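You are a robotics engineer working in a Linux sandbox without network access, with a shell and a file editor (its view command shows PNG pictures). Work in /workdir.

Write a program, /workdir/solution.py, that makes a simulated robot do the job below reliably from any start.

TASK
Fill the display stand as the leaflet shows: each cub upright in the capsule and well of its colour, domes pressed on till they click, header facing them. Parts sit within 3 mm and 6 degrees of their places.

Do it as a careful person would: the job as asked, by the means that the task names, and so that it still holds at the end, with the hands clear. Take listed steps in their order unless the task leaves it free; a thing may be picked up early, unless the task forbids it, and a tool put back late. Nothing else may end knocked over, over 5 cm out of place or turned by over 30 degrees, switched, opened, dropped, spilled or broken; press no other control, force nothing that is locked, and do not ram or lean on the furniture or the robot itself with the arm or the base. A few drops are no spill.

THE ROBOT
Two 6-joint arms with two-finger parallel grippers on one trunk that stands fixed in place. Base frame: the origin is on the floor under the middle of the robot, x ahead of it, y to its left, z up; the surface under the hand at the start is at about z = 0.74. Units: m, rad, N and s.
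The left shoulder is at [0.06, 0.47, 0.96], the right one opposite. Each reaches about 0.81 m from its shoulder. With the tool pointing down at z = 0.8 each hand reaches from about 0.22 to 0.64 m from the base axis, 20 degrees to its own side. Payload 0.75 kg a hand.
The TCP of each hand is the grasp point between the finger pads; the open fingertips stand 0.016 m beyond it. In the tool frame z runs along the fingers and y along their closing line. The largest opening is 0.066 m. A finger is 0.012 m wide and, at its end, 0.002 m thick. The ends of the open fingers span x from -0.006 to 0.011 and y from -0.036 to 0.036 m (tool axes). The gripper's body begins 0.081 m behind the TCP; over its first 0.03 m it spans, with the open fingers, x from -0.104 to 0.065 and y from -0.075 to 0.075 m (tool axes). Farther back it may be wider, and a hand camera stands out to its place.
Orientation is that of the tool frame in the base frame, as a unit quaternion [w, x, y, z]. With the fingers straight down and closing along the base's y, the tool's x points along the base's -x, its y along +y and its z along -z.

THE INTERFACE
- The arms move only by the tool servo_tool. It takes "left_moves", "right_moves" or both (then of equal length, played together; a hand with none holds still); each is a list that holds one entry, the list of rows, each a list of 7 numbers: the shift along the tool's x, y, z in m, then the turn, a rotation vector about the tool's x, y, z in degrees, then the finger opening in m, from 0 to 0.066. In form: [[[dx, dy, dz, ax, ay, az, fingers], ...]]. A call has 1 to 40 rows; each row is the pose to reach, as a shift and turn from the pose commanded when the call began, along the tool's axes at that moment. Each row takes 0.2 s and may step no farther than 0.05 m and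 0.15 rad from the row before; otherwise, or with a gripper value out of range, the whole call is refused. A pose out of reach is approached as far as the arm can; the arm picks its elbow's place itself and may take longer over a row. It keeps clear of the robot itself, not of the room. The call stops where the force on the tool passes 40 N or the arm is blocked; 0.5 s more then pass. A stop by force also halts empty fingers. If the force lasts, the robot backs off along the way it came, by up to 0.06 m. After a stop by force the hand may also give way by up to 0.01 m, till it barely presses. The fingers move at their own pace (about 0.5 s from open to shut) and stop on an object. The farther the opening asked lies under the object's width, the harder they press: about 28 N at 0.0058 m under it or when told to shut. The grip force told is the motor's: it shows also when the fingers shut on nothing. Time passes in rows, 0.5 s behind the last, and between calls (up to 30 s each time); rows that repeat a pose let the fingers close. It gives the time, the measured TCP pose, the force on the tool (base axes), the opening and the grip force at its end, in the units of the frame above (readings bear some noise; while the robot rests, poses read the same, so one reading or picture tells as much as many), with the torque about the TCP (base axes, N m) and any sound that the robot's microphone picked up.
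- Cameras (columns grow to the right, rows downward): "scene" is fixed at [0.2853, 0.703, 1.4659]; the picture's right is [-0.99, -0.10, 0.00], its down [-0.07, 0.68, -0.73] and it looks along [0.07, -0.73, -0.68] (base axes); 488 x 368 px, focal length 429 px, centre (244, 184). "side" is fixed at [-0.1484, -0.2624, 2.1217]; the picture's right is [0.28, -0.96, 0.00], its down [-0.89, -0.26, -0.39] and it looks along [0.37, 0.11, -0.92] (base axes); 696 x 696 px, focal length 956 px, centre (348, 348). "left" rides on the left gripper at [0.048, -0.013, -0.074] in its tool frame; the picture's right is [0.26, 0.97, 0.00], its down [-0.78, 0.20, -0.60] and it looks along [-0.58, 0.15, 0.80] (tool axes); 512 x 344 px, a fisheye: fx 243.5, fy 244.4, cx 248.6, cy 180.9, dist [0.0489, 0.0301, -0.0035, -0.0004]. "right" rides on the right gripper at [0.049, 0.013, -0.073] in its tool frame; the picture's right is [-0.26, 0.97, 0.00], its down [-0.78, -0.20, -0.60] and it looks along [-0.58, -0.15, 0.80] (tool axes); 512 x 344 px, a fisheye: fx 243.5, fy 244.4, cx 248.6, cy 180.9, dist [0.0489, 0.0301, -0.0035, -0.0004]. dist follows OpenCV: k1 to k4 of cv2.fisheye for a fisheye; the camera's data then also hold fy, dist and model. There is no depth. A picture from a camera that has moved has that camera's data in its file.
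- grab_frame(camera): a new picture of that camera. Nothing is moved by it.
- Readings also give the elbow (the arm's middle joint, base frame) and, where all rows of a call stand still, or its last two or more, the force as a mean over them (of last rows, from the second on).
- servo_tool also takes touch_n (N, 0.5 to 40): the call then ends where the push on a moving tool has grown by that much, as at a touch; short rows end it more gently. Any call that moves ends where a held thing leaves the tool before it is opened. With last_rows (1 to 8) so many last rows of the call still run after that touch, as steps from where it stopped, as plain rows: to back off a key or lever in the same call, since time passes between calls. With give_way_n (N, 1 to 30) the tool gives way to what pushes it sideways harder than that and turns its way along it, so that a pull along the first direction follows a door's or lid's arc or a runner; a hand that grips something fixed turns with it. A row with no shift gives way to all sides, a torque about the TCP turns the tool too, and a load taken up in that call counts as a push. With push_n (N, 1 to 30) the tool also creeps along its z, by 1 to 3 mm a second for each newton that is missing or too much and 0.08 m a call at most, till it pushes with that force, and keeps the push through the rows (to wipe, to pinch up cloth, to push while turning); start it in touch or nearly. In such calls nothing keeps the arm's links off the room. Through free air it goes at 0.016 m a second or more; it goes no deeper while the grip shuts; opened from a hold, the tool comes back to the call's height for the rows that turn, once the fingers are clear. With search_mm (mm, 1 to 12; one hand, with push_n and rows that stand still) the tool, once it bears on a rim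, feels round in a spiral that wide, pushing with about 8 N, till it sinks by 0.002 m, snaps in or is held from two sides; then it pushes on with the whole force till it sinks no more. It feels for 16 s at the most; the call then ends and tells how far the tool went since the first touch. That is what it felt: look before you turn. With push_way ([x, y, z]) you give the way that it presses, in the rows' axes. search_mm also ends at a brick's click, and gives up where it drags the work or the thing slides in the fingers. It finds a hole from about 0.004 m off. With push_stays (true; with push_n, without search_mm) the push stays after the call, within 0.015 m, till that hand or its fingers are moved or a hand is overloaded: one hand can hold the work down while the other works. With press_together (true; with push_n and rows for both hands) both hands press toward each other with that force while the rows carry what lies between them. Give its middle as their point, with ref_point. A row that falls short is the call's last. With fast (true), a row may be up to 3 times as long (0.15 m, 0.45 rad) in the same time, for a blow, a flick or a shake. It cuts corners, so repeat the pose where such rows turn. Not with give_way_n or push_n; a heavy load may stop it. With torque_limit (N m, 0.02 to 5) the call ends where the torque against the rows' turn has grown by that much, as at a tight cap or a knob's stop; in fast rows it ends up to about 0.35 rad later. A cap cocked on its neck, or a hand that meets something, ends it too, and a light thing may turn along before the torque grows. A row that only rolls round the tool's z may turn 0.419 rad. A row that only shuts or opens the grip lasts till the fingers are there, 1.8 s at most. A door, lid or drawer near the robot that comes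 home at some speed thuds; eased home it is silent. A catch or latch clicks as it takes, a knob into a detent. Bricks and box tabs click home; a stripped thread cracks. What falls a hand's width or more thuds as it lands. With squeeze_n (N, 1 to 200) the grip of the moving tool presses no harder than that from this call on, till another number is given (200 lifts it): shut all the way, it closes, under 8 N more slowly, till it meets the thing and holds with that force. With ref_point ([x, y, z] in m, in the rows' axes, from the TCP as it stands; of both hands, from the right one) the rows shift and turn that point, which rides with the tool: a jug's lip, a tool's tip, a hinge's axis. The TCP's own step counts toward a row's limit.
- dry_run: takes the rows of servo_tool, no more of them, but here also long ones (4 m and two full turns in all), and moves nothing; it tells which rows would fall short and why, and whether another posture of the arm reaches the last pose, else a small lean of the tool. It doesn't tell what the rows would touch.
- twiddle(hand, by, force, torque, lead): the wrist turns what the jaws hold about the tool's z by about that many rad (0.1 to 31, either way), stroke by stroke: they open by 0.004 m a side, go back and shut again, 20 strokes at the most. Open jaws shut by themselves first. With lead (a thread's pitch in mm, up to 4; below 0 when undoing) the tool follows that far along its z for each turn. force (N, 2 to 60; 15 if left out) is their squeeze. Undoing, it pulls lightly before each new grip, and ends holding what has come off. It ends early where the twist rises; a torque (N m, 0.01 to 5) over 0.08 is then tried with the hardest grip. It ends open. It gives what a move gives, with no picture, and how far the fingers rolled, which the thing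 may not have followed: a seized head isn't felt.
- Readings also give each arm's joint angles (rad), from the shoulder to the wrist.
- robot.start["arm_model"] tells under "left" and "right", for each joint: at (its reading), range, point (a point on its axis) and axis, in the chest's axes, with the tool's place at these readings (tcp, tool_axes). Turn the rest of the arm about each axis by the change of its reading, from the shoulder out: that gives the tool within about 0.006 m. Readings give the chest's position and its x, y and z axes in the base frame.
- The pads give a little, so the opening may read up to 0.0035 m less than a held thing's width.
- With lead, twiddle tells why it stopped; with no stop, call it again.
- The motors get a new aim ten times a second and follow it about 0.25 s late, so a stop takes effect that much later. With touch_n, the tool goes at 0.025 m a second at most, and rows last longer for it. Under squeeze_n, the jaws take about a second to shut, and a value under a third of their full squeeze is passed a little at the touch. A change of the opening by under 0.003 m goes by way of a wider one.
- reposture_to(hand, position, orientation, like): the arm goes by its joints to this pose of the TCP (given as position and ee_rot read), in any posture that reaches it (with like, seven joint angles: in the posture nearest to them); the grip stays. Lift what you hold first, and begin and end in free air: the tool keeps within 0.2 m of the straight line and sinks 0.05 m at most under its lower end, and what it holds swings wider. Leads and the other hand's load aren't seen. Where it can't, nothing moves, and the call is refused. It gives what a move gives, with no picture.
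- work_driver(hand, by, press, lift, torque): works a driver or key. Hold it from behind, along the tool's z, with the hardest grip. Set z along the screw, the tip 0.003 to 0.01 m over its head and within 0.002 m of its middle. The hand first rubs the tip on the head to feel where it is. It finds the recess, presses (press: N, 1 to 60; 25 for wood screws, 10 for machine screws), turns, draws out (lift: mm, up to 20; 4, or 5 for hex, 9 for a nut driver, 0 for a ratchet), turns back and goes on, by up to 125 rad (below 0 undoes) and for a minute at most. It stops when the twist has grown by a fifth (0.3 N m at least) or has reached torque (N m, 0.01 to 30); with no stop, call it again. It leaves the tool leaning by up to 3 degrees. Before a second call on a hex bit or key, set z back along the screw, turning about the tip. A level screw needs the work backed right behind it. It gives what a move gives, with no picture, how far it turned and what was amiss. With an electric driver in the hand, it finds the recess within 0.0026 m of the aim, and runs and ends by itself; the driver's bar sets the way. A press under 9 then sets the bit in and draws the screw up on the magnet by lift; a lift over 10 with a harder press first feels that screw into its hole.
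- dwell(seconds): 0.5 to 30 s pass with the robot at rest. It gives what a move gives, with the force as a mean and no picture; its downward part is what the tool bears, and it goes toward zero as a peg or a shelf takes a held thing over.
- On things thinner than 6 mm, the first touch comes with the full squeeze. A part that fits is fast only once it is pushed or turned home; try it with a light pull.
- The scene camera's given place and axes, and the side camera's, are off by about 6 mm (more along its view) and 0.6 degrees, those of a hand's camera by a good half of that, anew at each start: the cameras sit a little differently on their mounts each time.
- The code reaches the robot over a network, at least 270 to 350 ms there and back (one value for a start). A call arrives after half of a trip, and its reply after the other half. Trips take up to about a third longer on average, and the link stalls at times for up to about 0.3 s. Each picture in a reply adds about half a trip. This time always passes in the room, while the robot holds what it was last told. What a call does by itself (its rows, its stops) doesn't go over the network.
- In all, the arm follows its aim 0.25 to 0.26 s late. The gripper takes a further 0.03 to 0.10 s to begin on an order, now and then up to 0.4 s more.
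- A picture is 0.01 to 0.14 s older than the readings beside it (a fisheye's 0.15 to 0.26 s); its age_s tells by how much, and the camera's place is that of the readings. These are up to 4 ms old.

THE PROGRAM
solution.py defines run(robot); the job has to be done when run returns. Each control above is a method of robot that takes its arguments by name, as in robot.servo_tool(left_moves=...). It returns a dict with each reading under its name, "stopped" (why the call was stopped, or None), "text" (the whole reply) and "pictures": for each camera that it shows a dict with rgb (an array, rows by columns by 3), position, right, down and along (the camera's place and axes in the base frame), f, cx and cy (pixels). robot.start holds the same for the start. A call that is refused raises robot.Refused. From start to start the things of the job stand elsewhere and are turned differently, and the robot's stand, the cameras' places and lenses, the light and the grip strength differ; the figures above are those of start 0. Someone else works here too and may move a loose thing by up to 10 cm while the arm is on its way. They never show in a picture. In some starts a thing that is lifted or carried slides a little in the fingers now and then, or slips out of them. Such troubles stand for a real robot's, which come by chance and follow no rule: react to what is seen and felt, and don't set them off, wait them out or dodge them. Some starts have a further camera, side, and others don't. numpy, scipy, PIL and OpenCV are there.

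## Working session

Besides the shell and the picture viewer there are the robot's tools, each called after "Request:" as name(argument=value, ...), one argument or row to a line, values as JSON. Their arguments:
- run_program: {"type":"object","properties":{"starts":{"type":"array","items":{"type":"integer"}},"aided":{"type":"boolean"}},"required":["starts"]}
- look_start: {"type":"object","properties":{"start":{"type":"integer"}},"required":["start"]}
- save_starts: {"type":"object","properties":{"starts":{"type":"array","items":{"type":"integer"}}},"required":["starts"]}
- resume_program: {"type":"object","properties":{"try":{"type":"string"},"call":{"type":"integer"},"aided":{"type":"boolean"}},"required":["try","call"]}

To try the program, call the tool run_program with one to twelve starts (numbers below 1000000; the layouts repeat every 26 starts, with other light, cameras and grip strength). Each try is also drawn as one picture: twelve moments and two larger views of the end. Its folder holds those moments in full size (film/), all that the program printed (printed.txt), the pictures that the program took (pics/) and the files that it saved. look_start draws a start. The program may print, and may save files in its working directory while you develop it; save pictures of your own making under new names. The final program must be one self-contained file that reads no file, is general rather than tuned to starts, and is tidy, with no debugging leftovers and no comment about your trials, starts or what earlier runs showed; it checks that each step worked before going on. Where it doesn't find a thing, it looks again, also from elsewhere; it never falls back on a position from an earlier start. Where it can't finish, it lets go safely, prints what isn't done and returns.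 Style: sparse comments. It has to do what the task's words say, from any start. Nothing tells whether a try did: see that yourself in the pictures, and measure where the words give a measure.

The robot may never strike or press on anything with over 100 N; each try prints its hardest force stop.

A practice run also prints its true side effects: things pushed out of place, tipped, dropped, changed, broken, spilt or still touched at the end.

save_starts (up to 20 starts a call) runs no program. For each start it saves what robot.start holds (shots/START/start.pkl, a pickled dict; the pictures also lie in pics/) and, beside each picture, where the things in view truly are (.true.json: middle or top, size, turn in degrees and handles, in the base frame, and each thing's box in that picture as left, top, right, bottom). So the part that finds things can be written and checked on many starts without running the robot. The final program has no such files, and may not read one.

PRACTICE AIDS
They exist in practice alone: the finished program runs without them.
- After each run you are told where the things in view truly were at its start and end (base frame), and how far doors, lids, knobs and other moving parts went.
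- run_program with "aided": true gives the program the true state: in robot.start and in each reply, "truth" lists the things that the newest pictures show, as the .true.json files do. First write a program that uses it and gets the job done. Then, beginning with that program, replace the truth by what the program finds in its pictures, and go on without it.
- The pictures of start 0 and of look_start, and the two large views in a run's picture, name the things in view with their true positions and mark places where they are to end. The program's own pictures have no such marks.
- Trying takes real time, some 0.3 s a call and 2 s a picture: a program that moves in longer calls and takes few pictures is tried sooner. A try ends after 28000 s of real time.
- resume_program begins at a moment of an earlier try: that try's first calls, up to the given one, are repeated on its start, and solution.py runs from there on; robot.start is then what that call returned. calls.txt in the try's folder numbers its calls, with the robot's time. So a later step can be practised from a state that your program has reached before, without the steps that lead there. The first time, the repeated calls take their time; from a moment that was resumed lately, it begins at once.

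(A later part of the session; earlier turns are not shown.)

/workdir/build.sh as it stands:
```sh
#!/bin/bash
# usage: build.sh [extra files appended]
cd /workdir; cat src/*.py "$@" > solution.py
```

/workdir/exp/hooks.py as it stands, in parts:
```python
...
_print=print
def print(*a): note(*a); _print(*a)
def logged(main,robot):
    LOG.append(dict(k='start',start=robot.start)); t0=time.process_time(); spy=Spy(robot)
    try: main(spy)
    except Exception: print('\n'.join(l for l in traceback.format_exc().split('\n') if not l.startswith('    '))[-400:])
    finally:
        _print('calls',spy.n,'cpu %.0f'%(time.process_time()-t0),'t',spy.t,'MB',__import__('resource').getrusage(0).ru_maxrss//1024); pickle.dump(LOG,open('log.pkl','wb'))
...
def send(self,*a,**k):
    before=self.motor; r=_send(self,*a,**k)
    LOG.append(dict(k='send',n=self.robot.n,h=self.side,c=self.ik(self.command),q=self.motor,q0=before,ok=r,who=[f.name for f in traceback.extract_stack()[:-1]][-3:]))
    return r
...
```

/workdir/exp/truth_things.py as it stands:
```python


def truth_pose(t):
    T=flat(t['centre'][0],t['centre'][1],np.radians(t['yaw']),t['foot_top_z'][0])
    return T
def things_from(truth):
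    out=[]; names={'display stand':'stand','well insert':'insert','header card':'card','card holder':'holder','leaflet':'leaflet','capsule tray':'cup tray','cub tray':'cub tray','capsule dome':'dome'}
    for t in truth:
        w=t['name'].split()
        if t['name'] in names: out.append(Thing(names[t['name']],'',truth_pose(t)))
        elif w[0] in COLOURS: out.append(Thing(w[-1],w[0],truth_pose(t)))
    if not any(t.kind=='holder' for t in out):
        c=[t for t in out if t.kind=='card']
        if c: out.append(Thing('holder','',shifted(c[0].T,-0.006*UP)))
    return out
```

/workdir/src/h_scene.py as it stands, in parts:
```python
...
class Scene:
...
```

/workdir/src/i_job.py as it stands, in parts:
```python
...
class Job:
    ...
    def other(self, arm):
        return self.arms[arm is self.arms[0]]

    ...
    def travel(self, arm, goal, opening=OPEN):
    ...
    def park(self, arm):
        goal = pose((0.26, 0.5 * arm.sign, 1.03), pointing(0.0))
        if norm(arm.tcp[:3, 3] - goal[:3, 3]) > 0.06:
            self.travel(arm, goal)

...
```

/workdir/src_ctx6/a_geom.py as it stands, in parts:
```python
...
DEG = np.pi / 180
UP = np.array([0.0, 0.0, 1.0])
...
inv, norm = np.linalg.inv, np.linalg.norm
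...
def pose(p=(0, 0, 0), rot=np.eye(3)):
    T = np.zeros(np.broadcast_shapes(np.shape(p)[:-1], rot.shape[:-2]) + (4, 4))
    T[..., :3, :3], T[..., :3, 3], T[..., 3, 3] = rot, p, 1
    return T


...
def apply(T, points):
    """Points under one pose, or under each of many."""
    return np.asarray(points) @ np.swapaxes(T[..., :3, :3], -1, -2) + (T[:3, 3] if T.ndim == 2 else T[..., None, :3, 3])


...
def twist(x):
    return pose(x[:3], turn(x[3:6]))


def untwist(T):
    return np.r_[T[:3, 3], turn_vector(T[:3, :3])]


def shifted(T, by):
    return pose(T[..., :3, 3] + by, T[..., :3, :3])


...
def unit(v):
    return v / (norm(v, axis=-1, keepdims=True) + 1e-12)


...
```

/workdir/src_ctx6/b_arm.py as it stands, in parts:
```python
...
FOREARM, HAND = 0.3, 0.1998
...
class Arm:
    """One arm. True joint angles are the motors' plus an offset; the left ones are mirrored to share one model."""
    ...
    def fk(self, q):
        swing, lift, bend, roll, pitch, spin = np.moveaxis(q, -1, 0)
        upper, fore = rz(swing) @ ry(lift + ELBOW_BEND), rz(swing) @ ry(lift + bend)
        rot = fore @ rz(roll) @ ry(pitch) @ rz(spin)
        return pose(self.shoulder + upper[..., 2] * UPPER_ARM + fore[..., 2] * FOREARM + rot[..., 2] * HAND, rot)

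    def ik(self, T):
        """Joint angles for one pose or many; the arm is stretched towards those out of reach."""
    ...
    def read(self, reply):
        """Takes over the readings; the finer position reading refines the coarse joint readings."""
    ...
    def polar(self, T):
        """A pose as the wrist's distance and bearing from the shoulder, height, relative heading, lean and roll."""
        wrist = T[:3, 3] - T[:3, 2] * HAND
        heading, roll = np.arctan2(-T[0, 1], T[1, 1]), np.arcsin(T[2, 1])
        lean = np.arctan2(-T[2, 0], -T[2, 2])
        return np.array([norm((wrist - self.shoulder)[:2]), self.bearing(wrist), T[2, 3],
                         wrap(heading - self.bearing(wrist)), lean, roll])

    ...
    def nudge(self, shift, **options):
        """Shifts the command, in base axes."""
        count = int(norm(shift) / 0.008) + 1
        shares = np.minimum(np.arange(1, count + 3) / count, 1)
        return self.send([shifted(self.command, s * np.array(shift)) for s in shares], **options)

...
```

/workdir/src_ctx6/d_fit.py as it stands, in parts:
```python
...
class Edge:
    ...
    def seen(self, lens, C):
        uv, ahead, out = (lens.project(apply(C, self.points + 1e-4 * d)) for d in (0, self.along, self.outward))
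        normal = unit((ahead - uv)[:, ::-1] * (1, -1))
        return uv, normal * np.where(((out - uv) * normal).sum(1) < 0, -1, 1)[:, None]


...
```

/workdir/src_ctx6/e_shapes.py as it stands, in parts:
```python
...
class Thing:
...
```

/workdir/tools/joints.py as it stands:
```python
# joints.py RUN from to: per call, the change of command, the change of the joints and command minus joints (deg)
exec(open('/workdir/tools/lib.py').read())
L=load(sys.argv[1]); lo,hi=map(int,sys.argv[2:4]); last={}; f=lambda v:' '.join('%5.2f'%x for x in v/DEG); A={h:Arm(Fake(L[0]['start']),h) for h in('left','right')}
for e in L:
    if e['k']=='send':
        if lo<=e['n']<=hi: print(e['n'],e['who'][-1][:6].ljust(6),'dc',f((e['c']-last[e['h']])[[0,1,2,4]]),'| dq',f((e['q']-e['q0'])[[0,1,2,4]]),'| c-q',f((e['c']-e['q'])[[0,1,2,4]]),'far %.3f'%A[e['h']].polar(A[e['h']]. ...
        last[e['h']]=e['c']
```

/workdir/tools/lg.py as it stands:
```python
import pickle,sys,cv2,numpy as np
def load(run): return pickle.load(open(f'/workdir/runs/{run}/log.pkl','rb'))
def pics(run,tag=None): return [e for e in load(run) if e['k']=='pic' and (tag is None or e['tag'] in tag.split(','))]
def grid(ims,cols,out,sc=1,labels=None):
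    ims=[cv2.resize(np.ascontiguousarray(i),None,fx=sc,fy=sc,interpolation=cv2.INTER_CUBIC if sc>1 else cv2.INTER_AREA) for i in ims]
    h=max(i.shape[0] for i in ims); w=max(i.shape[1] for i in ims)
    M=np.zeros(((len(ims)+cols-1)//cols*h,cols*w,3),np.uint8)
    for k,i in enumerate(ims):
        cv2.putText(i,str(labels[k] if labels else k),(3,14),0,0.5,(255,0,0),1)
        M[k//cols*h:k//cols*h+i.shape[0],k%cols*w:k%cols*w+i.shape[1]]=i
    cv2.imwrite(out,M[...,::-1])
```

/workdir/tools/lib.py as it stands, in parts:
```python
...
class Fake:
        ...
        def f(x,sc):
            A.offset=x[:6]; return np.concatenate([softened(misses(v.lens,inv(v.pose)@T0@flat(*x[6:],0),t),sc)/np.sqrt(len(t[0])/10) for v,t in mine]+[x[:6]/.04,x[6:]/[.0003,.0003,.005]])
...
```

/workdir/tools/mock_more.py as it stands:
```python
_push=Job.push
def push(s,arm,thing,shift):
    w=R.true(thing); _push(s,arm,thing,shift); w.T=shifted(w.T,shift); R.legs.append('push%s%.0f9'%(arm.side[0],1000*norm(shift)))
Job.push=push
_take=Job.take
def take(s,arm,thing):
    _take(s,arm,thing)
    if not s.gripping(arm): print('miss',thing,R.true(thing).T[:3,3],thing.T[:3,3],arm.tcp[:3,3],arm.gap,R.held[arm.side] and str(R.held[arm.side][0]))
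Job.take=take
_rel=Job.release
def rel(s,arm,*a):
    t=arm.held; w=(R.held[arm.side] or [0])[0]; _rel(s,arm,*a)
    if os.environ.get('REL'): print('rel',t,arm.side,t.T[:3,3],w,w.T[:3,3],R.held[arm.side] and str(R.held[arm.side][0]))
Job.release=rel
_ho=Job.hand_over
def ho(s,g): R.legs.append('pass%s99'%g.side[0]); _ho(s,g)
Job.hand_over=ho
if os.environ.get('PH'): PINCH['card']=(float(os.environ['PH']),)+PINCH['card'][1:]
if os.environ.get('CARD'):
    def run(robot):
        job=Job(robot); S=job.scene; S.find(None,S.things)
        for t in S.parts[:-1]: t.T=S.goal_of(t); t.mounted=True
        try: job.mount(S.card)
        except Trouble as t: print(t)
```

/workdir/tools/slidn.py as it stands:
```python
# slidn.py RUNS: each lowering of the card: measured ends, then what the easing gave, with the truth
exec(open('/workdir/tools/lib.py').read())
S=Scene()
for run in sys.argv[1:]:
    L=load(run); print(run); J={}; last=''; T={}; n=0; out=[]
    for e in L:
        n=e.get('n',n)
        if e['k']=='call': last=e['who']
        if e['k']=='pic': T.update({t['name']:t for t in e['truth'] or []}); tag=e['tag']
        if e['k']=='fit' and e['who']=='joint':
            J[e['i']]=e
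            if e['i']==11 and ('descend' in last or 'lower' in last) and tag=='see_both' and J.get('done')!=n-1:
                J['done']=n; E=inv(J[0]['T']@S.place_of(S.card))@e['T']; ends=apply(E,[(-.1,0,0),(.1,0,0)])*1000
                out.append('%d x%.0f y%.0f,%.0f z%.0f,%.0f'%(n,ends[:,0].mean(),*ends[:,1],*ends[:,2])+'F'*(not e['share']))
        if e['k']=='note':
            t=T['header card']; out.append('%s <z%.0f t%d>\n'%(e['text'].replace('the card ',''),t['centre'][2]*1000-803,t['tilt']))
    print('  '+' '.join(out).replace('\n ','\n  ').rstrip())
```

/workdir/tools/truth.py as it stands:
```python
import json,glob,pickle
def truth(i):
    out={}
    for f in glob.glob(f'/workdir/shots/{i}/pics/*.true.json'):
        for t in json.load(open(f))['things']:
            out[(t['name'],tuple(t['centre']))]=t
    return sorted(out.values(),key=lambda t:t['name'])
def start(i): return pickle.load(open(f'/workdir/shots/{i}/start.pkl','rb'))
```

```bash
cd /workdir; export OMP_NUM_THREADS=1; python tools/slidn.py 030_start4 030_start9; python tools/cards.py 030_start4 60 330
```

```text
030_start4
  97 x-2 y2,4 z30,31 127 x-3 y0,-0 z30,26 143 x0 y1,-0 z20,18 slid [ 3.9  0.   1.9 -1.6] <z0 t0>
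  placed card [0.9 0.  2.2 0. ] <z0 t0>
  212 x3 y10,5 z33,30 241 x0 y-0,1 z26,25 slid [ 4.   0.   1.8 -1.2] <z0 t1>
  placed card [ 0.6  0.   0.4 -0.9] <z0 t1>
  320 x-4 y3,3 z31,32 366 x-4 y6,4 z35,31 385 x-6 y2,3 z38,32 419 x-5 y3,3 z38,31 would not go into its seat <z34 t2>
  463 x-3 y0,-0 z31,29 475 x0 y0,-0 z24,16 slid [ 3.   0.   1.5 -1.4] <z0 t0>
  placed card [ 0.7  0.   1.9 -0.3] <z0 t0>
030_start9
  98 x0 y-1,-6 z27,25 114 x2 y-1,-6 z21,23 146 x-0 y1,9 z28,30 176 x-1 y-1,0 z21,20 slid [ 1.1  0.   0.9 -0. ] <z0 t0>
  placed card [ 1.4  0.2  0.9 -0.2] <z0 t0>
  240 x1 y-0,-0 z21,19 slid [1.4 0.  1.4 0.3] <z0 t1>
  placed card [ 2.4  0.5  0.2 -0.3] <z0 t0>
  300 x2 y9,5 z31,37 332 x6 y1,-1 z19,31 361 x-1 y3,3 z31,32 393 x1 y1,-1 z19,21 slid [ 1.   0.   0.5 -0.2] <z0 t0>
  placed card [8.6 4.5 0.2 0.1] <z0 t0>
  does not sit right <z0 t0>
  431 x0 y-0,-1 z17,16 slid [1.6 0.  1.4 0. ] <z0 t1>
  placed card [ 2.1  0.4  0.6 -1.3] <z0 t0>
66 follow  x  0.2 y -7.3 -7.0 z 81.9 84.5 mid y -7.0 z 83.2 lean  0.1 | true x  0.3 y -7.2 z 82.0 t1 y1 
69 put_in  x  1.2 y  3.8  4.8 z 56.3 56.1 mid y  4.1 z 56.2 lean -0.2 | true x  1.3 y  4.2 z 56.0 t0 y1 
73 ?       x -0.1 y -1.3 -0.7 z 41.8 43.5 mid y -1.7 z 42.7 lean -0.7 | true x  0.1 y -1.3 z 42.0 t1 y1 
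77 ?       x -0.1 y -1.2 -1.6 z 36.2 39.4 mid y -1.9 z 37.8 lean -0.5 | true x -1.2 y -1.0 z 37.0 t1 y1 
81 ?       x  0.1 y -1.2 -2.1 z 34.2 37.1 mid y -2.2 z 35.6 lean -0.6 | true x -0.7 y -1.9 z 35.0 t1 y0 
85 ?       x -0.3 y -1.1 -2.0 z 33.2 35.0 mid y -2.1 z 34.1 lean -0.6 | true x -0.7 y -1.9 z 34.0 t0 y0 
89 ?       x -1.7 y -2.5 -2.7 z 36.8 40.3 mid y -3.0 z 38.5 lean -0.4 | true x -2.4 y -3.0 z 38.0 t1 y1 
93 ?       x  1.2 y  1.5  2.0 z 34.1 39.3 mid y  1.7 z 36.6 lean -0.1 | true x  0.2 y  2.3 z 36.0 t1 y1 
97 descend x -2.4 y  2.0  3.5 z 29.9 30.6 mid y  2.1 z 30.3 lean -0.7 | true x -1.4 y  2.1 z 30.0 t0 y0 
102 ?       x -0.2 y -0.7 -1.7 z 45.5 41.5 mid y -1.7 z 43.5 lean -0.6 | true x  1.6 y -0.8 z 43.0 t1 y-1 
107 ?       x -0.6 y -3.2 -4.1 z 34.6 36.8 mid y -3.5 z 35.7 lean  0.2 | true x -0.4 y -3.2 z 35.0 t1 y-1 
111 ?       x -1.7 y -3.9 -5.2 z 36.5 38.6 mid y -4.1 z 37.5 lean  0.4 | true x -1.3 y -3.8 z 37.0 t1 y-1 
115 ?       x -0.4 y -3.5 -4.5 z 35.0 37.7 mid y -3.9 z 36.3 lean  0.2 | true x -0.4 y -3.2 z 36.0 t1 y-1 
119 ?       x  0.2 y -4.0 -5.2 z 33.1 37.4 mid y -4.4 z 35.2 lean  0.3 | true x  0.1 y -4.1 z 35.0 t1 y-1 
123 ?       x -0.1 y -4.6 -5.8 z 34.0 38.1 mid y -5.0 z 36.0 lean  0.2 | true x -0.7 y -4.6 z 35.0 t1 y-1 
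127 descend x -2.5 y  0.2 -0.2 z 29.5 26.3 mid y  0.6 z 27.9 lean  0.6 | true x -1.7 y  0.7 z 28.0 t2 y0 
131 ?       x  0.2 y  0.8 -1.0 z 43.3 41.1 mid y  0.6 z 42.2 lean  0.7 | true x  0.0 y  1.7 z 41.0 t1 y-1 
135 ?       x  1.3 y  0.9 -0.4 z 35.8 31.1 mid y  0.8 z 33.5 lean  0.5 | true x  2.8 y  1.1 z 33.0 t2 y-1 
140 ?       x -0.2 y  0.6 -1.4 z 36.3 37.7 mid y -0.5 z 37.0 lean -0.1 | true x -1.2 y -0.2 z 36.0 t1 y-1 
143 descend x  0.1 y  0.6 -0.1 z 19.7 17.7 mid y -0.5 z 18.7 lean -0.7 | true x  0.2 y -0.5 z 19.0 t1 y-1 
172 follow  x  2.3 y -1.6  0.0 z 83.8 87.0 mid y -0.8 z 85.4 lean  0.1 | true x  3.0 y -1.1 z 85.0 t1 y1 
175 put_in  x  2.5 y -0.6 -0.1 z 53.6 55.5 mid y -0.7 z 54.5 lean -0.3 | true x  2.4 y -0.3 z 54.0 t0 y0 
179 ?       x -2.5 y  0.7  1.9 z 45.1 48.5 mid y  0.8 z 46.8 lean -0.5 | true x -3.1 y  1.0 z 46.0 t1 y0 
183 ?       x -0.3 y  1.7  2.5 z 39.4 44.7 mid y  1.7 z 42.0 lean -0.4 | true x -1.4 y  2.1 z 41.0 t1 y0 
187 ?       x -0.6 y -0.8 -1.2 z 39.0 44.6 mid y -1.4 z 41.8 lean -0.5 | true x -2.0 y -0.7 z 41.0 t1 y0 
192 ?       x  1.1 y  4.3  4.0 z 38.1 34.6 mid y  3.9 z 36.3 lean -0.2 | true x  2.0 y  4.2 z 36.0 t1 y0 
196 ?       x  1.9 y  4.2  3.2 z 36.6 33.6 mid y  3.6 z 35.1 lean -0.1 | true x  2.9 y  4.7 z 34.0 t1 y0 
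200 ?       x  1.5 y  5.0  4.8 z 38.1 33.6 mid y  4.7 z 35.8 lean -0.2 | true x  2.9 y  4.7 z 35.0 t1 y0 
204 ?       x  0.7 y  4.9  4.2 z 38.8 34.6 mid y  4.3 z 36.7 lean -0.3 | true x  2.9 y  4.7 z 36.0 t1 y0 
208 ?       x  1.3 y  5.5  5.1 z 38.2 34.0 mid y  5.2 z 36.1 lean -0.1 | true x  2.3 y  5.6 z 35.0 t1 y0 
212 descend x  2.7 y  9.5  5.4 z 33.0 30.0 mid y  6.3 z 31.5 lean -1.2 | true x  3.2 y  6.1 z 31.0 t1 y-1 
217 ?       x -0.3 y -0.6 -0.8 z 38.2 40.8 mid y -0.8 z 39.5 lean -0.1 | true x  0.2 y -0.5 z 39.0 t1 y0 
221 ?       x -0.9 y -0.5 -0.9 z 36.7 38.7 mid y -0.8 z 37.7 lean -0.1 | true x -0.3 y  0.4 z 37.0 t1 y0 
225 ?       x -0.0 y -1.4 -2.1 z 35.7 38.5 mid y -1.7 z 37.1 lean  0.0 | true x  0.2 y -0.5 z 36.0 t1 y0 
229 ?       x  0.3 y -1.4 -2.3 z 35.2 38.5 mid y -1.8 z 36.8 lean  0.0 | true x  0.2 y -0.5 z 36.0 t1 y0 
233 ?       x  2.1 y  1.1  0.8 z 34.2 37.3 mid y  1.4 z 35.8 lean  0.5 | true x  1.4 y  1.4 z 35.0 t1 y0 
237 ?       x  0.4 y  1.3  1.4 z 34.4 35.1 mid y  1.6 z 34.8 lean  0.2 | true x  0.9 y  2.3 z 34.0 t1 y0 
241 descend x  0.1 y -0.3  0.6 z 26.5 25.0 mid y  0.1 z 25.8 lean -0.0 | true x  0.5 y  0.9 z 25.0 t1 y0 
271 follow  x  4.6 y  0.5  0.1 z 84.1 84.6 mid y  0.5 z 84.4 lean  0.2 | true x  4.7 y -0.1 z 84.0 t0 y0 
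274 put_in  x  0.2 y  1.8  2.1 z 52.9 55.7 mid y  1.6 z 54.3 lean -0.3 | true x  0.0 y  1.7 z 54.0 t1 y0 
278 ?       x -0.3 y -2.4 -2.9 z 41.6 42.1 mid y -3.6 z 41.8 lean -1.0 | true x -0.4 y -3.2 z 41.0 t1 y0 
282 ?       x  0.1 y -4.5 -4.0 z 36.3 37.3 mid y -5.8 z 36.8 lean -1.6 | true x -0.2 y -5.5 z 36.0 t1 y0 
286 ?       x -0.4 y -5.5 -5.5 z 40.5 44.6 mid y -6.3 z 42.6 lean -0.9 | true x -1.9 y -6.5 z 42.0 t1 y0 
290 ?       x -0.7 y -5.3 -5.3 z 38.1 43.3 mid y -6.1 z 40.7 lean -0.9 | true x -2.4 y -5.7 z 40.0 t1 y0 
294 ?       x -0.5 y -5.3 -5.4 z 38.3 43.6 mid y -6.1 z 40.9 lean -0.8 | true x -2.4 y -5.7 z 40.0 t1 y0 
299 ?       x  1.7 y  4.3  3.2 z 35.9 31.3 mid y  3.6 z 33.6 lean -0.2 | true x  2.5 y  3.3 z 33.0 t1 y0 
304 ?       x  0.5 y  0.3  2.2 z 34.0 36.9 mid y  1.1 z 35.5 lean -0.1 | true x -0.8 y  1.2 z 35.0 t1 y1 
308 ?       x  0.6 y  0.6  2.3 z 33.7 36.4 mid y  1.4 z 35.1 lean -0.1 | true x  0.0 y  1.7 z 34.0 t1 y1 
312 ?       x  0.3 y  1.1  2.6 z 33.6 35.9 mid y  1.9 z 34.7 lean  0.0 | true x -0.5 y  2.6 z 34.0 t1 y1 
316 ?       x  0.9 y  0.8  2.5 z 33.0 37.3 mid y  1.7 z 35.1 lean  0.1 | true x  0.0 y  1.7 z 34.0 t1 y1 
320 descend x -4.2 y  3.4  2.9 z 31.3 32.1 mid y  3.4 z 31.7 lean  0.3 | true x -4.7 y  3.5 z 31.0 t1 y0 
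325 ?       x  0.3 y -2.0 -2.8 z 41.4 43.0 mid y -2.0 z 42.2 lean  0.5 | true x -0.1 y -1.9 z 41.0 t1 y0 
329 ?       x  0.1 y  2.1  2.9 z 43.5 42.4 mid y  2.7 z 43.0 lean  0.2 | true x  0.3 y  3.1 z 42.0 t1 y1 
```

```bash
cd /workdir; export OMP_NUM_THREADS=1; python tools/joints.py 030_start4 268 322; cat tools/lib.py; cat src/a_geom.py | sed -n 1,110p | grep -n "^def \|^[A-Z]"
```

```text
269 follow dc  0.73 -2.72  3.01 -0.41 | dq  0.58 -4.84  3.96 -0.37 | c-q  0.08  0.46 -0.71 -0.13 far 0.574
270 follow dc -37.09 33.84 -15.72 -43.11 | dq -37.01 33.08 -14.81 -42.24 | c-q -0.10  0.48 -0.50 -0.67 far 0.360
273 steer  dc -0.35  3.22 -0.79 -2.37 | dq  0.02  3.95 -2.30 -1.19 | c-q -0.30 -0.27  0.79 -1.32 far 0.581
276 steer  dc -0.16  0.01  3.83 -3.59 | dq -0.18 -0.06  2.95 -3.55 | c-q -0.28 -0.20  1.67 -1.36 far 0.578
277 steer  dc  1.16 -0.07 -0.34  0.02 | dq  0.75 -0.02  0.33 -0.59 | c-q  0.13 -0.25  1.01 -0.75 far 0.577
280 steer  dc -1.06 -0.16  0.30  0.20 | dq -0.75  0.02  0.38  0.00 | c-q -0.18 -0.43  0.93 -0.55 far 0.577
281 steer  dc  1.17  0.41 -0.01 -0.74 | dq  0.91  0.15  0.03 -0.39 | c-q  0.09 -0.18  0.88 -0.91 far 0.577
284 steer  dc -1.14  0.72 -2.77  2.30 | dq -0.79  0.58 -1.87  1.64 | c-q -0.27 -0.03 -0.02 -0.25 far 0.580
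285 steer  dc  1.16 -0.55 -0.82  0.96 | dq  0.90  0.01 -0.98  1.25 | c-q -0.00 -0.59  0.14 -0.54 far 0.581
288 steer  dc -1.31  0.81 -0.00 -0.38 | dq -1.05  0.36 -0.31 -0.03 | c-q -0.27 -0.14  0.45 -0.89 far 0.581
289 steer  dc  1.32 -0.56 -0.29  0.42 | dq  1.02 -0.05  0.09 -0.05 | c-q  0.03 -0.65  0.08 -0.42 far 0.581
292 steer  dc -1.26  0.05  0.24  0.10 | dq -1.00 -0.05  0.07  0.07 | c-q -0.23 -0.55  0.25 -0.39 far 0.581
293 steer  dc  1.26 -0.25  0.23 -0.35 | dq  1.00  0.02 -0.06 -0.00 | c-q  0.02 -0.82  0.54 -0.74 far 0.581
296 steer  dc -1.57 -2.26  3.87 -3.34 | dq -1.55 -1.46  3.94 -3.62 | c-q  0.00 -1.62  0.48 -0.46 far 0.576
297 steer  dc  1.52  0.02  1.69 -2.14 | dq  1.33 -0.08  1.36 -2.13 | c-q  0.20 -1.53  0.81 -0.47 far 0.574
298 steer  dc -1.35  0.03  0.77 -0.25 | dq -0.95 -0.08  1.18 -0.46 | c-q -0.20 -1.42  0.40 -0.26 far 0.572
301 steer  dc  0.05  2.06 -3.55  4.06 | dq  0.00  0.76 -3.48  4.46 | c-q -0.15 -0.12  0.33 -0.67 far 0.577
302 steer  dc -0.03  1.19 -2.33  1.06 | dq -0.01  1.20 -2.36  1.13 | c-q -0.17 -0.12  0.36 -0.73 far 0.581
303 steer  dc  0.03 -0.18  0.30 -0.11 | dq -0.01  0.01  0.00 -0.00 | c-q -0.13 -0.31  0.66 -0.84 far 0.581
306 steer  dc  0.00  0.01  0.01 -0.02 | dq -0.01  0.03 -0.00 -0.01 | c-q -0.12 -0.33  0.67 -0.85 far 0.581
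307 steer  dc -0.06  0.10  0.05 -0.12 | dq -0.01  0.03 -0.03 -0.00 | c-q -0.17 -0.26  0.75 -0.97 far 0.581
310 steer  dc -0.02  0.02  0.10 -0.11 | dq -0.02 -0.01  0.09 -0.03 | c-q -0.17 -0.22  0.76 -1.05 far 0.581
311 steer  dc -0.02 -0.00  0.19 -0.17 | dq -0.01  0.04 -0.04 -0.10 | c-q -0.18 -0.26  0.99 -1.12 far 0.581
314 steer  dc -0.01  0.02  0.05 -0.06 | dq -0.01  0.10 -0.03 -0.04 | c-q -0.17 -0.34  1.07 -1.14 far 0.581
315 steer  dc -0.01  0.21 -1.49  1.20 | dq -0.00  0.04 -0.45  0.68 | c-q -0.18 -0.17  0.04 -0.62 far 0.582
318 steer  dc -0.01  0.66  2.96 -3.36 | dq  0.01  0.30  1.52 -3.63 | c-q -0.20  0.19  1.48 -0.34 far 0.580
319 unload dc  0.28 -1.33 -1.06 -0.35 | dq -0.03  0.02  0.01 -0.17 | c-q  0.11 -1.16  0.40 -0.52 far 0.580
322 steer  dc  0.03  0.05 -1.32  1.16 | dq -0.01 -0.03 -1.21  1.21 | c-q  0.15 -1.08  0.29 -0.57 far 0.581
import glob,sys,pickle
sys.path.insert(0,'/workdir/tools')
for _f in sorted(glob.glob('/workdir/src/*.py')): exec(compile(open(_f).read(),_f,'exec'))
from lg import load,pics,grid
from truth import truth,start
np.set_printoptions(precision=3,suppress=True,linewidth=200)
class Fake:
    def __init__(s,st): s.start=st
def tT(t,z=None): return flat(t['centre'][0],t['centre'][1],np.radians(t['yaw']),t['foot_top_z'][0] if z is None else z)
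def views(run,tags=None):
    i=int(run.split('start')[1]); st=start(i); arms={}; out=[]
    for s in('left','right'):
        A=arms[s]=Arm(Fake(st),s); A.v0=View(st['pictures'][s],A); find_mount(A,[A.v0])
    for e in pics(run,tags):
        A=arms[e['h']]; A.motor=A.ik(camera_pose(e['pic'])@inv(A.given_mount)); A.gap=e['g']; v=View(e['pic'],A,A.v0.white); v.tag=e['tag']; v.truth=e['truth']; v.raw=e['pic']['rgb']; out.append(v)
    return arms,out
def show(v,sc=2):
    return cv2.resize(np.clip(v.rgb*170,0,255).astype(np.uint8),None,fx=sc,fy=sc,interpolation=cv2.INTER_CUBIC)
def dots(im,uv,sc=2,col=(255,0,0),r=1):
    for u in np.reshape(uv,(-1,2)):
        if np.abs(u).max()<5000: cv2.circle(im,tuple(np.round((u+.5)*sc-.5).astype(int).tolist()),r,col,-1)
def tr(i,name): return [t for t in truth(i) if t['name']==name][0]
def calib_truth(run,arms,V,name='well insert',shape=None,sel=None):
    shape=shape or insert_edges
    i=int(run.split('start')[1]); T0=tT(tr(i,name)); S=[]
    for v in V:
        if sel and v.tag not in sel: continue
        if not v.clear(v.project(apply(T0,np.array([[-.07,0,0],[0,0,0],[.07,0,0]])))).sum()>=2: continue
        T=search([v],shape,T0,0.03,0.002,np.radians([-4,0,4])); T,q,t=fit([v],shape,T,[.05,.05,.02,.1,.1,.2],(6,4,3,2))
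        if q>0.6 and len(t[0][0])>120: S.append((v,t[0]))
    for A in arms.values():
        mine=[s for s in S if s[0].arm is A]
        if not mine: continue
        def f(x,sc):
            A.offset=x[:6]; return np.concatenate([softened(misses(v.lens,inv(v.pose)@T0@flat(*x[6:],0),t),sc)/np.sqrt(len(t[0])/10) for v,t in mine]+[x[:6]/.04,x[6:]/[.0003,.0003,.005]])
        x=np.zeros(9)
        for sc in(30,1): x=x+solve(lambda d:f(x+d,sc),9,30)
        f(x,1); print(run,A.side,len(mine),np.degrees(x[:6]),x[6:]*1000,np.round([np.median(abs(misses(v.lens,inv(v.pose)@T0@flat(*x[6:],0),t))) for v,t in mine],1))
def ortho(v,T,xr,yr,res,ax=(0,1),c=0):
    a,b=np.meshgrid(np.arange(xr[0],xr[1],res),np.arange(yr[1],yr[0],-res)); P=np.full(a.shape+(3,),float(c)); P[...,ax[0]]=a; P[...,ax[1]]=b
    return sample(v.rgb,v.project(apply(T,P)),cv2.INTER_CUBIC)
def views(run,tags=None):
    L=load(run); i=int(run.split('start')[1]); st=L[0]['start'] if L[0]['k']=='start' else start(i); arms={}; out=[]
    for s in('left','right'):
        A=arms[s]=Arm(Fake(st),s); A.v0=View(st['pictures'][s],A); find_mount(A,[A.v0])
    for e in L:
        if e['k']!='pic' or (tags and e['tag'] not in tags.split(',')): continue
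        if e.get('cam') in('scene','side'): v=View(e['pic'])
        else:
            A=arms[e['h']]; A.motor=A.ik(camera_pose(e['pic'])@inv(A.given_mount)); A.gap=e['g']; v=View(e['pic'],A,A.v0.white)
        v.tag=e['tag']; v.truth=e['truth']; v.raw=e['pic']['rgb']; out.append(v)
    return arms,out
SURV=['012_start0','012_start24']+['014_start%d'%i for i in(2,11,31,21,22,16)]
SURV+=['015_start18','016_start15']
def surveyed(run):
    """arms, survey views, calibrated from the truth (cached)"""
    import os
    arms,V=views(run,'survey,park'); i=int(run.split('start')[1]); f='/workdir/v/off_%s.pkl'%run
    if not os.path.exists(f):
        calibrate(list(arms.values()),V,[Thing('stand','',tT(tr(i,'display stand'))),Thing('insert','',tT(tr(i,'well insert')))]); pickle.dump([a.offset for a in arms.values()],open(f,'wb'))
    for a,o in zip(arms.values(),pickle.load(open(f,'rb'))): a.offset=o
    return list(arms.values()),V
def alltruth(run):
    """truth at the start, from the shots and the survey pictures"""
    i=int(run.split('start')[1]); seen={}
    for e in load(run):
        if e['k']=='pic' and e['tag'] not in('survey','park'): break
        for t in (e.get('truth') or (e['start'].get('truth',[]) if e['k']=='start' else [])): seen[t['name'],tuple(t['centre'])]=t
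    if i<40:
        for t in truth(i%26): seen.setdefault((t['name'],tuple(t['centre'])),t)
    out=[]
    for t in seen.values():
        if not any(o['name']==t['name'] and norm(np.subtract(o['centre'],t['centre']))<0.02 for o in out): out.append(t)
    return sorted(out,key=lambda t:t['name'])
13:DEG = np.pi / 180
14:UP = np.array([0.0, 0.0, 1.0])
15:TABLE = 0.74
25:def about(axis, angle):
38:def pose(p=(0, 0, 0), rot=np.eye(3)):
44:def flat(x, y, yaw=0.0, z=TABLE):
48:def apply(T, points):
53:def turn(vector):
57:def turn_vector(rot):
61:def twist(x):
65:def untwist(T):
69:def shifted(T, by):
73:def apart(T, other):
78:def displaced(T, by):
82:def turned(T, angles):
87:def yaw_of(T):
91:def levelled(T):
95:def tilt_of(T):
99:def wrap(a):
103:def unit(v):
107:def pointing(heading, lean=0.0):
```

```bash
cd /workdir; export OMP_NUM_THREADS=1; cat > tools/joints6.py <<'E'
# joints6.py RUN from to: per call, change of command and of the joints (deg, all six), and the miss after a steer
exec(open('/workdir/tools/lib.py').read())
L=load(sys.argv[1]); lo,hi=map(int,sys.argv[2:4]); last={}; f=lambda v:' '.join('%5.2f'%x for x in v/DEG); A={h:Arm(Fake(L[0]['start']),h) for h in('left','right')}
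miss={e['n']:e for e in L if e['k']=='steer'}
for e in L:
    if e['k']=='send':
        if lo<=e['n']<=hi: print(e['n'],e['who'][-1][:3],'dc',f((e['c']-last[e['h']])),'| dq',f((e['q']-e['q0'])),'| miss',' '.join('%4.1f'%x for x in miss[e['n']]['d']*1000) if e['n'] in miss else '')
        if e['n']==hi: print('q',f(e['q']),'polar',A[e['h']].polar(A[e['h']].fk(e['q'])))
        last[e['h']]=e['c']
E
python tools/joints6.py 030_start4 273 298
```

```text
273 ste dc -0.35  3.22 -0.79  1.45 -2.37 -2.36 | dq  0.02  3.95 -2.30  0.29 -1.19 -0.86 | miss -1.6  0.5  1.5
276 ste dc -0.16  0.01  3.83  2.19 -3.59 -2.62 | dq -0.18 -0.06  2.95  2.11 -3.55 -2.52 | miss -3.2  2.0 -1.4
277 ste dc  1.16 -0.07 -0.34 -1.79  0.02  2.39 | dq  0.75 -0.02  0.33 -1.43 -0.59  1.43 | miss  1.1 -1.9  0.5
280 ste dc -1.06 -0.16  0.30  1.50  0.20 -2.02 | dq -0.75  0.02  0.38  1.43  0.00 -1.60 | miss -2.3  3.6  2.8
281 ste dc  1.17  0.41 -0.01 -1.37 -0.74  1.90 | dq  0.91  0.15  0.03 -1.44 -0.39  1.49 | miss  3.8 -1.9  5.0
284 ste dc -1.14  0.72 -2.77  0.43  2.30 -0.79 | dq -0.79  0.58 -1.87  0.41  1.64 -0.29 | miss -3.4  2.0  2.1
285 ste dc  1.16 -0.55 -0.82 -2.14  0.96  2.79 | dq  0.90  0.01 -0.98 -2.06  1.25  2.29 | miss  3.7 -2.8 -0.2
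288 ste dc -1.31  0.81 -0.00  2.05 -0.38 -2.72 | dq -1.05  0.36 -0.31  1.67 -0.03 -2.01 | miss -4.5  2.7  0.1
289 ste dc  1.32 -0.56 -0.29 -2.07  0.42  2.75 | dq  1.02 -0.05  0.09 -1.50 -0.05  1.78 | miss  3.5 -3.2  1.3
292 ste dc -1.26  0.05  0.24  1.73  0.10 -2.33 | dq -1.00 -0.05  0.07  1.48  0.07 -1.66 | miss -3.9  3.3  0.1
293 ste dc  1.26 -0.25  0.23 -1.60 -0.35  2.18 | dq  1.00  0.02 -0.06 -1.60 -0.00  1.78 | miss  3.6 -2.6  1.3
296 ste dc -1.57 -2.26  3.87  5.21 -3.34 -5.32 | dq -1.55 -1.46  3.94  5.62 -3.62 -5.10 | miss -6.2  4.0 -5.3
297 ste dc  1.52  0.02  1.69 -1.07 -2.14  1.60 | dq  1.33 -0.08  1.36 -1.09 -2.13  1.32 | miss  2.6 -4.6 -3.8
298 ste dc -1.35  0.03  0.77  2.61 -0.25 -3.31 | dq -0.95 -0.08  1.18  2.51 -0.46 -2.81 | miss -1.6  2.8  1.8
q 45.39 56.63 48.94 23.32 27.32 -32.49 polar [ 0.572  0.792  0.866  0.269  0.87  -0.034]
```

```bash
cd /workdir; export OMP_NUM_THREADS=1; cat > v/post.py <<'E'
exec(open('/workdir/tools/lib.py').read())
out=[]
for run in sorted(glob.glob('runs/030_*')+glob.glob('runs/029_*')):
    run=run.split('/')[1]; L=load(run); seen=set(); A={h:Arm(Fake(L[0]['start']),h) for h in('left','right')}; last=None; S=Scene()
    for e in L:
        if e['k']=='pic' and e['held'] is not None: last=e
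        if e['k']=='send' and 'lower' in e['who'] and last['held'] not in seen and last['h']==e['h']:
            seen.add(last['held']); a=A[e['h']]; T=a.fk(last['q']+last['off']); tip=apply(inv(T),last['state'][last['held']][2][:3,3])
            k=S.things[last['held']].kind
            if k in('card','cub','insert'): print(run,k,e['h'],np.round(last['q']/DEG).astype(int),'far %.3f lean %.0f'%(a.polar(T)[0],a.polar(T)[4]/DEG),np.round(tip*1000).astype(int))
E
python v/post.py
```

```text
029_start0 insert right [  49   55   56  -20   63 -108] far 0.559 lean -17 [-1  1 23]
029_start0 cub left [-45  58  54 -39  52 -97] far 0.563 lean -37 [-11   1  30]
029_start0 cub right [  52   54   57  -30   65 -101] far 0.557 lean -25 [-6 -1 35]
029_start0 cub right [  48   63   40  -35   70 -105] far 0.586 lean -31 [-11  -2  35]
029_start13 insert left [-56  59  53  32  52 112] far 0.567 lean -30 [-3  0 23]
029_start13 cub left [-51  63  44  33  45 126] far 0.581 lean -38 [-12   2  30]
029_start13 cub left [-57  57  54  35  54 111] far 0.565 lean -33 [-11   3  32]
029_start13 cub left [-60  50  63  26  56 112] far 0.544 lean -23 [-10   2  37]
029_start13 card right [  56   41   64  -25   67 -113] far 0.530 lean -24 [  3  -1 118]
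029_start17 insert right [ 33  56  57  25  60 103] far 0.557 lean -21 [-2  0 23]
029_start20 insert left [ -45   59   49  -19   58 -131] far 0.573 lean -22 [-1  0 24]
029_start20 cub left [ -40   45   76  -24   46 -119] far 0.511 lean -23 [-3  0 31]
029_start20 cub left [ -44   54   59  -25   50 -123] far 0.554 lean -28 [-8  0 33]
029_start20 cub right [ 37  42  80  25  45 101] far 0.499 lean -24 [-10   0  36]
029_start20 card right [27 42 70 49 59 85] far 0.522 lean -45 [-13   0 133]
029_start22 insert right [42 59 52  2 35 -4] far 0.568 lean 34 [12  0 25]
029_start22 cub left [-53  62  46  19  37 149] far 0.577 lean -38 [-14   1  30]
029_start22 cub left [-47  62  47  17  37 156] far 0.576 lean -37 [-12   1  29]
029_start22 cub left [ -36   60   52  -13   27 -163] far 0.568 lean -42 [-16   1  28]
029_start22 card right [  48   32   84   -8   24 -172] far 0.478 lean -39 [-11  -3 136]
030_start0 card left [-56  50  58  29  45 127] far 0.552 lean -36 [-32   0  84]
030_start16 card right [  65   27   96  -39   42 -100] far 0.439 lean -31 [ 15   0 108]
030_start19 card left [ -39   47   56  -18   67 -113] far 0.550 lean -21 [-12   0  88]
030_start20 card right [27 42 74 50 55 79] far 0.515 lean -45 [  4   2 118]
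030_start22 card right [  48   33   89   -9   17 -170] far 0.467 lean -41 [  6  -1 119]
030_start4 card right [ 46  58  44  19  32 -27] far 0.580 lean 49 [  7   0 127]
030_start5 card right [53 27 99 -8 18  8] far 0.430 lean 35 [-21   0 129]
030_start9 card right [23 46 68 55 55 87] far 0.531 lean -46 [ -3  -1 118]
```

```bash
cd /workdir; export OMP_NUM_THREADS=1; cat > exp/e15.py <<'E'
POST=[('right',[46,58,44,19,32,-27],(7,0,127)),('right',[23,46,68,55,55,87],(0,0,118)),('right',[48,33,89,-9,17,-170],(6,0,119)),('right',[48,62,42,-35,70,-105],(-11,0,35)),
      ('left',[-39,47,56,-18,67,-113],(-12,0,88)),('left',[-53,62,46,19,37,149],(-14,0,30)),('left',[-40,45,76,-24,46,-119],(-3,0,31)),('left',[-60,50,63,26,56,112],(-10,0,37))]
def glide(arm,aim):
    q=arm.ik(aim); ways=np.sign(arm.ik(shifted(aim,-0.001*UP))-q)[:3]; ways[0]=1
    back=arm.fk(q-np.r_[ways*(0.9,3,1.5),0,0,0]*DEG); back=pose(back[:3,3]-HAND*back[:3,2]+HAND*aim[:3,2],aim[:3,:3])
    near=shifted(aim,0.008*UP)
    st=[arm.command,shifted(arm.command,0.008*UP),back,back,near,aim]; P=[]
    for a,b in zip(st,st[1:]):
        way=untwist(inv(a)@b); P+=[a@twist(s*way) for s in np.linspace(0,1,int(np.ceil(max(norm(way[:3]),0.2*norm(way[3:]),1e-4)/0.008))+1)[1:]]
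    arm.send(P+[aim]*2)
    return arm.ik(arm.command)-arm.motor
def work(robot):
    job=Job(robot); rng=np.random.default_rng(1); f=lambda v:' '.join('%4.1f'%x for x in v); mode=int(robot.start['left_force'][0]*10)%2
    for side,q,tip in POST:
        arm=job.arms[side=='right']; job.park(job.other(arm)); T=shifted(arm.fk(np.array(q)*DEG),0.07*UP)
        if norm(arm.ik(T)[2])<44*DEG: T=shifted(T,-0.012*unit((T[:3,3]-arm.shoulder)*(1,1,0)))
        th=Thing('cub'); th.in_hand=pose(np.array(tip)*0.001); th.T=T; arm.held=None
        job.travel(arm,shifted(T,0.04*UP)); arm.held=th
        lag=arm.sag; out=[]
        for k in range(5):
            if k in(2,4): T=shifted(T,rng.normal(size=3)*0.002)
            if mode and k>1: aim=shifted(arm.command,arm.miss(T)[0])
            else: aim=arm.fk(arm.ik(T)-arm.offset+lag)
            lag=glide(arm,aim); d,w=arm.miss(T); out.append(f(d*1000)+' r%.1f'%(norm(w)/DEG))
        d0=arm.miss(T)[0]
        for k in range(2):
            arm.nudge(-0.006*UP); out.append('>'+f((d0-arm.miss(T)[0])*1000))
        _print(mode,'J3 %d'%(arm.motor[2]/DEG),' | '.join(out)); arm.held=None; arm.nudge(0.04*UP)
def run(robot): logged(work,robot)
E
./build.sh exp/hooks.py exp/e15.py; cat tools/mk.sh; sed -n 1,60p tools/mock.py
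```

```text
#!/bin/bash
# mk.sh layouts: mock on two cores
export OMP_NUM_THREADS=1; cd /workdir; a=(); b=(); k=0
for i in "$@"; do if ((k++%2)); then b+=($i); else a+=($i); fi; done
python3 tools/mock.py "${a[@]}" > v/o1.txt 2>&1 & python3 tools/mock.py "${b[@]}" > v/o2.txt 2>&1; wait; cat v/o1.txt v/o2.txt | grep -v '^done$' | uniq -c | cut -c6-260
# mock.py layouts...: runs the job on a perfect kinematic robot with true poses in place of pictures
exec(open('/workdir/tools/lib.py').read())
exec(open('/workdir/exp/truth_things.py').read())
import time,traceback,os,copy
def note(*a): pass
class Refused(Exception): pass
def full_truth(i):
    T=truth(i); names={t['name'] for t in T}
    for f in glob.glob('/workdir/runs/*_start*/log.pkl'):
        r=f.split('/')[-2]
        if int(r[:3])>=12 and int(r.split('start')[1])%26==i%26 and not {'leaflet','cub tray','capsule tray'}<=names:
            for t in alltruth(r):
                if t['name'] not in names: T.append(t); names.add(t['name'])
    return T
class Mock:
    Refused=Refused
    def __init__(s,i):
        s.start=start(i); s.arms={h:Arm(s,h) for h in('left','right')}; s.gap={h:OPEN for h in s.arms}; s.held={h:None for h in s.arms}; s.n=0; s.rows=0; s.worst={}
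        f='/workdir/v/truth%d.pkl'%i
        if not os.path.exists(f): pickle.dump(full_truth(i),open(f,'wb'))
        s.tt=pickle.load(open(f,'rb')); s.world=things_from(s.tt)
        for t in s.world:
            if t.kind=='cub' and [u for u in s.tt if u['name']==str(t)][0]['tilt']>45: t.T=t.resting(rz(yaw_of(t.T))@rx(-83*DEG),TABLE)
    def grab_frame(s,camera): s.n+=1; return {'pictures':{camera:None}}
    def servo_tool(s,**k):
        s.n+=1; text=''; heard=None
        for h,a in s.arms.items():
            if h+'_moves' not in k: continue
            rows=np.array(k[h+'_moves'][0]); T0=a.command; s.rows+=len(rows)
            d=np.diff(np.r_[np.zeros((1,7)),rows],axis=0)
            assert len(rows)<=40 and norm(d[:,:3],axis=1).max()<=.05 and norm(d[:,3:6],axis=1).max()<=8.6
            for r in rows:
                a.command=T0@twist(np.r_[r[:3],r[3:6]*DEG]); a.motor=a.ik(a.command)
                if norm((a.fk(a.motor)-a.command)[:3,3])>.004: text='out of reach'
                (os.environ.get('SL') and a.slack(a.command)<-.1 and print('slack',h,[f.name for f in traceback.extract_stack()][-7:-2],a.motor.round(1))); s.worst['slack']=min(s.worst.get('slack',9),float(a.slack(a.command)))
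                if s.held[h]: s.held[h][0].T=a.command@s.held[h][1]
            if text: a.command=a.fk(a.motor)
            o=rows[-1,6]
            if s.held[h] and o>s.gap[h]:
                t=s.held[h][0]; s.held[h]=None; t.T=shifted(t.T,(0.003 if t.lowest(t.T)>TABLE+.002 else TABLE-t.lowest(t.T))*UP)
            if not s.held[h]:
                s.gap[h]=o
                for t in s.world:
                    if t.kind in PINCH and o==0:
                        p=apply(inv(t.T)@a.command,(0.003,0,0.012))-PINCH[t.kind][0]*UP
                        if t.kind in('card','insert'): p[0]=max(abs(p[0])-.1,0)
                        if norm(p)<.008: s.held={k:None if v and v[0] is t else v for k,v in s.held.items()}; s.held[h]=(t,squared(inv(a.command)@t.T) if t.kind=='card' else inv(a.command)@t.T); s.gap[h]=PINCH[t.kind][2]-.001; break
            if s.held[h] and s.held[h][0].kind=='dome' and any(c.kind=='cup' and norm((c.T-s.held[h][0].T)[:3,3])<.018 for c in s.world): heard='snap'
        o={'stopped':None,'text':text,'heard':heard}
        for h,a in s.arms.items():
            o.update({h+'_joint angles':np.insert(a.motor*a.mirror,2,0),h+'_position':a.fk(a.motor)[:3,3],h+'_finger_gap':s.gap[h],h+'_force':[0,0,0]})
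        return o
    def true(s,th):
        same=[t for t in s.world if t.kind==th.kind and t.colour in('',th.colour)]
        if th.T is None:
            same=[t for t in same if not any(o.kind==th.kind and o.T is not None and norm((o.T-t.T)[:2,3])<.01 for o in s.job.scene.things)]
            return same[0] if same else None
        return min(same,key=lambda t:norm((t.T-th.T)[:3,3]))
class DummyView:
    def __init__(s,p,arm=None,white=None): s.white=None; s.arm=arm; s.pose=arm and arm.tcp@arm.mount
```

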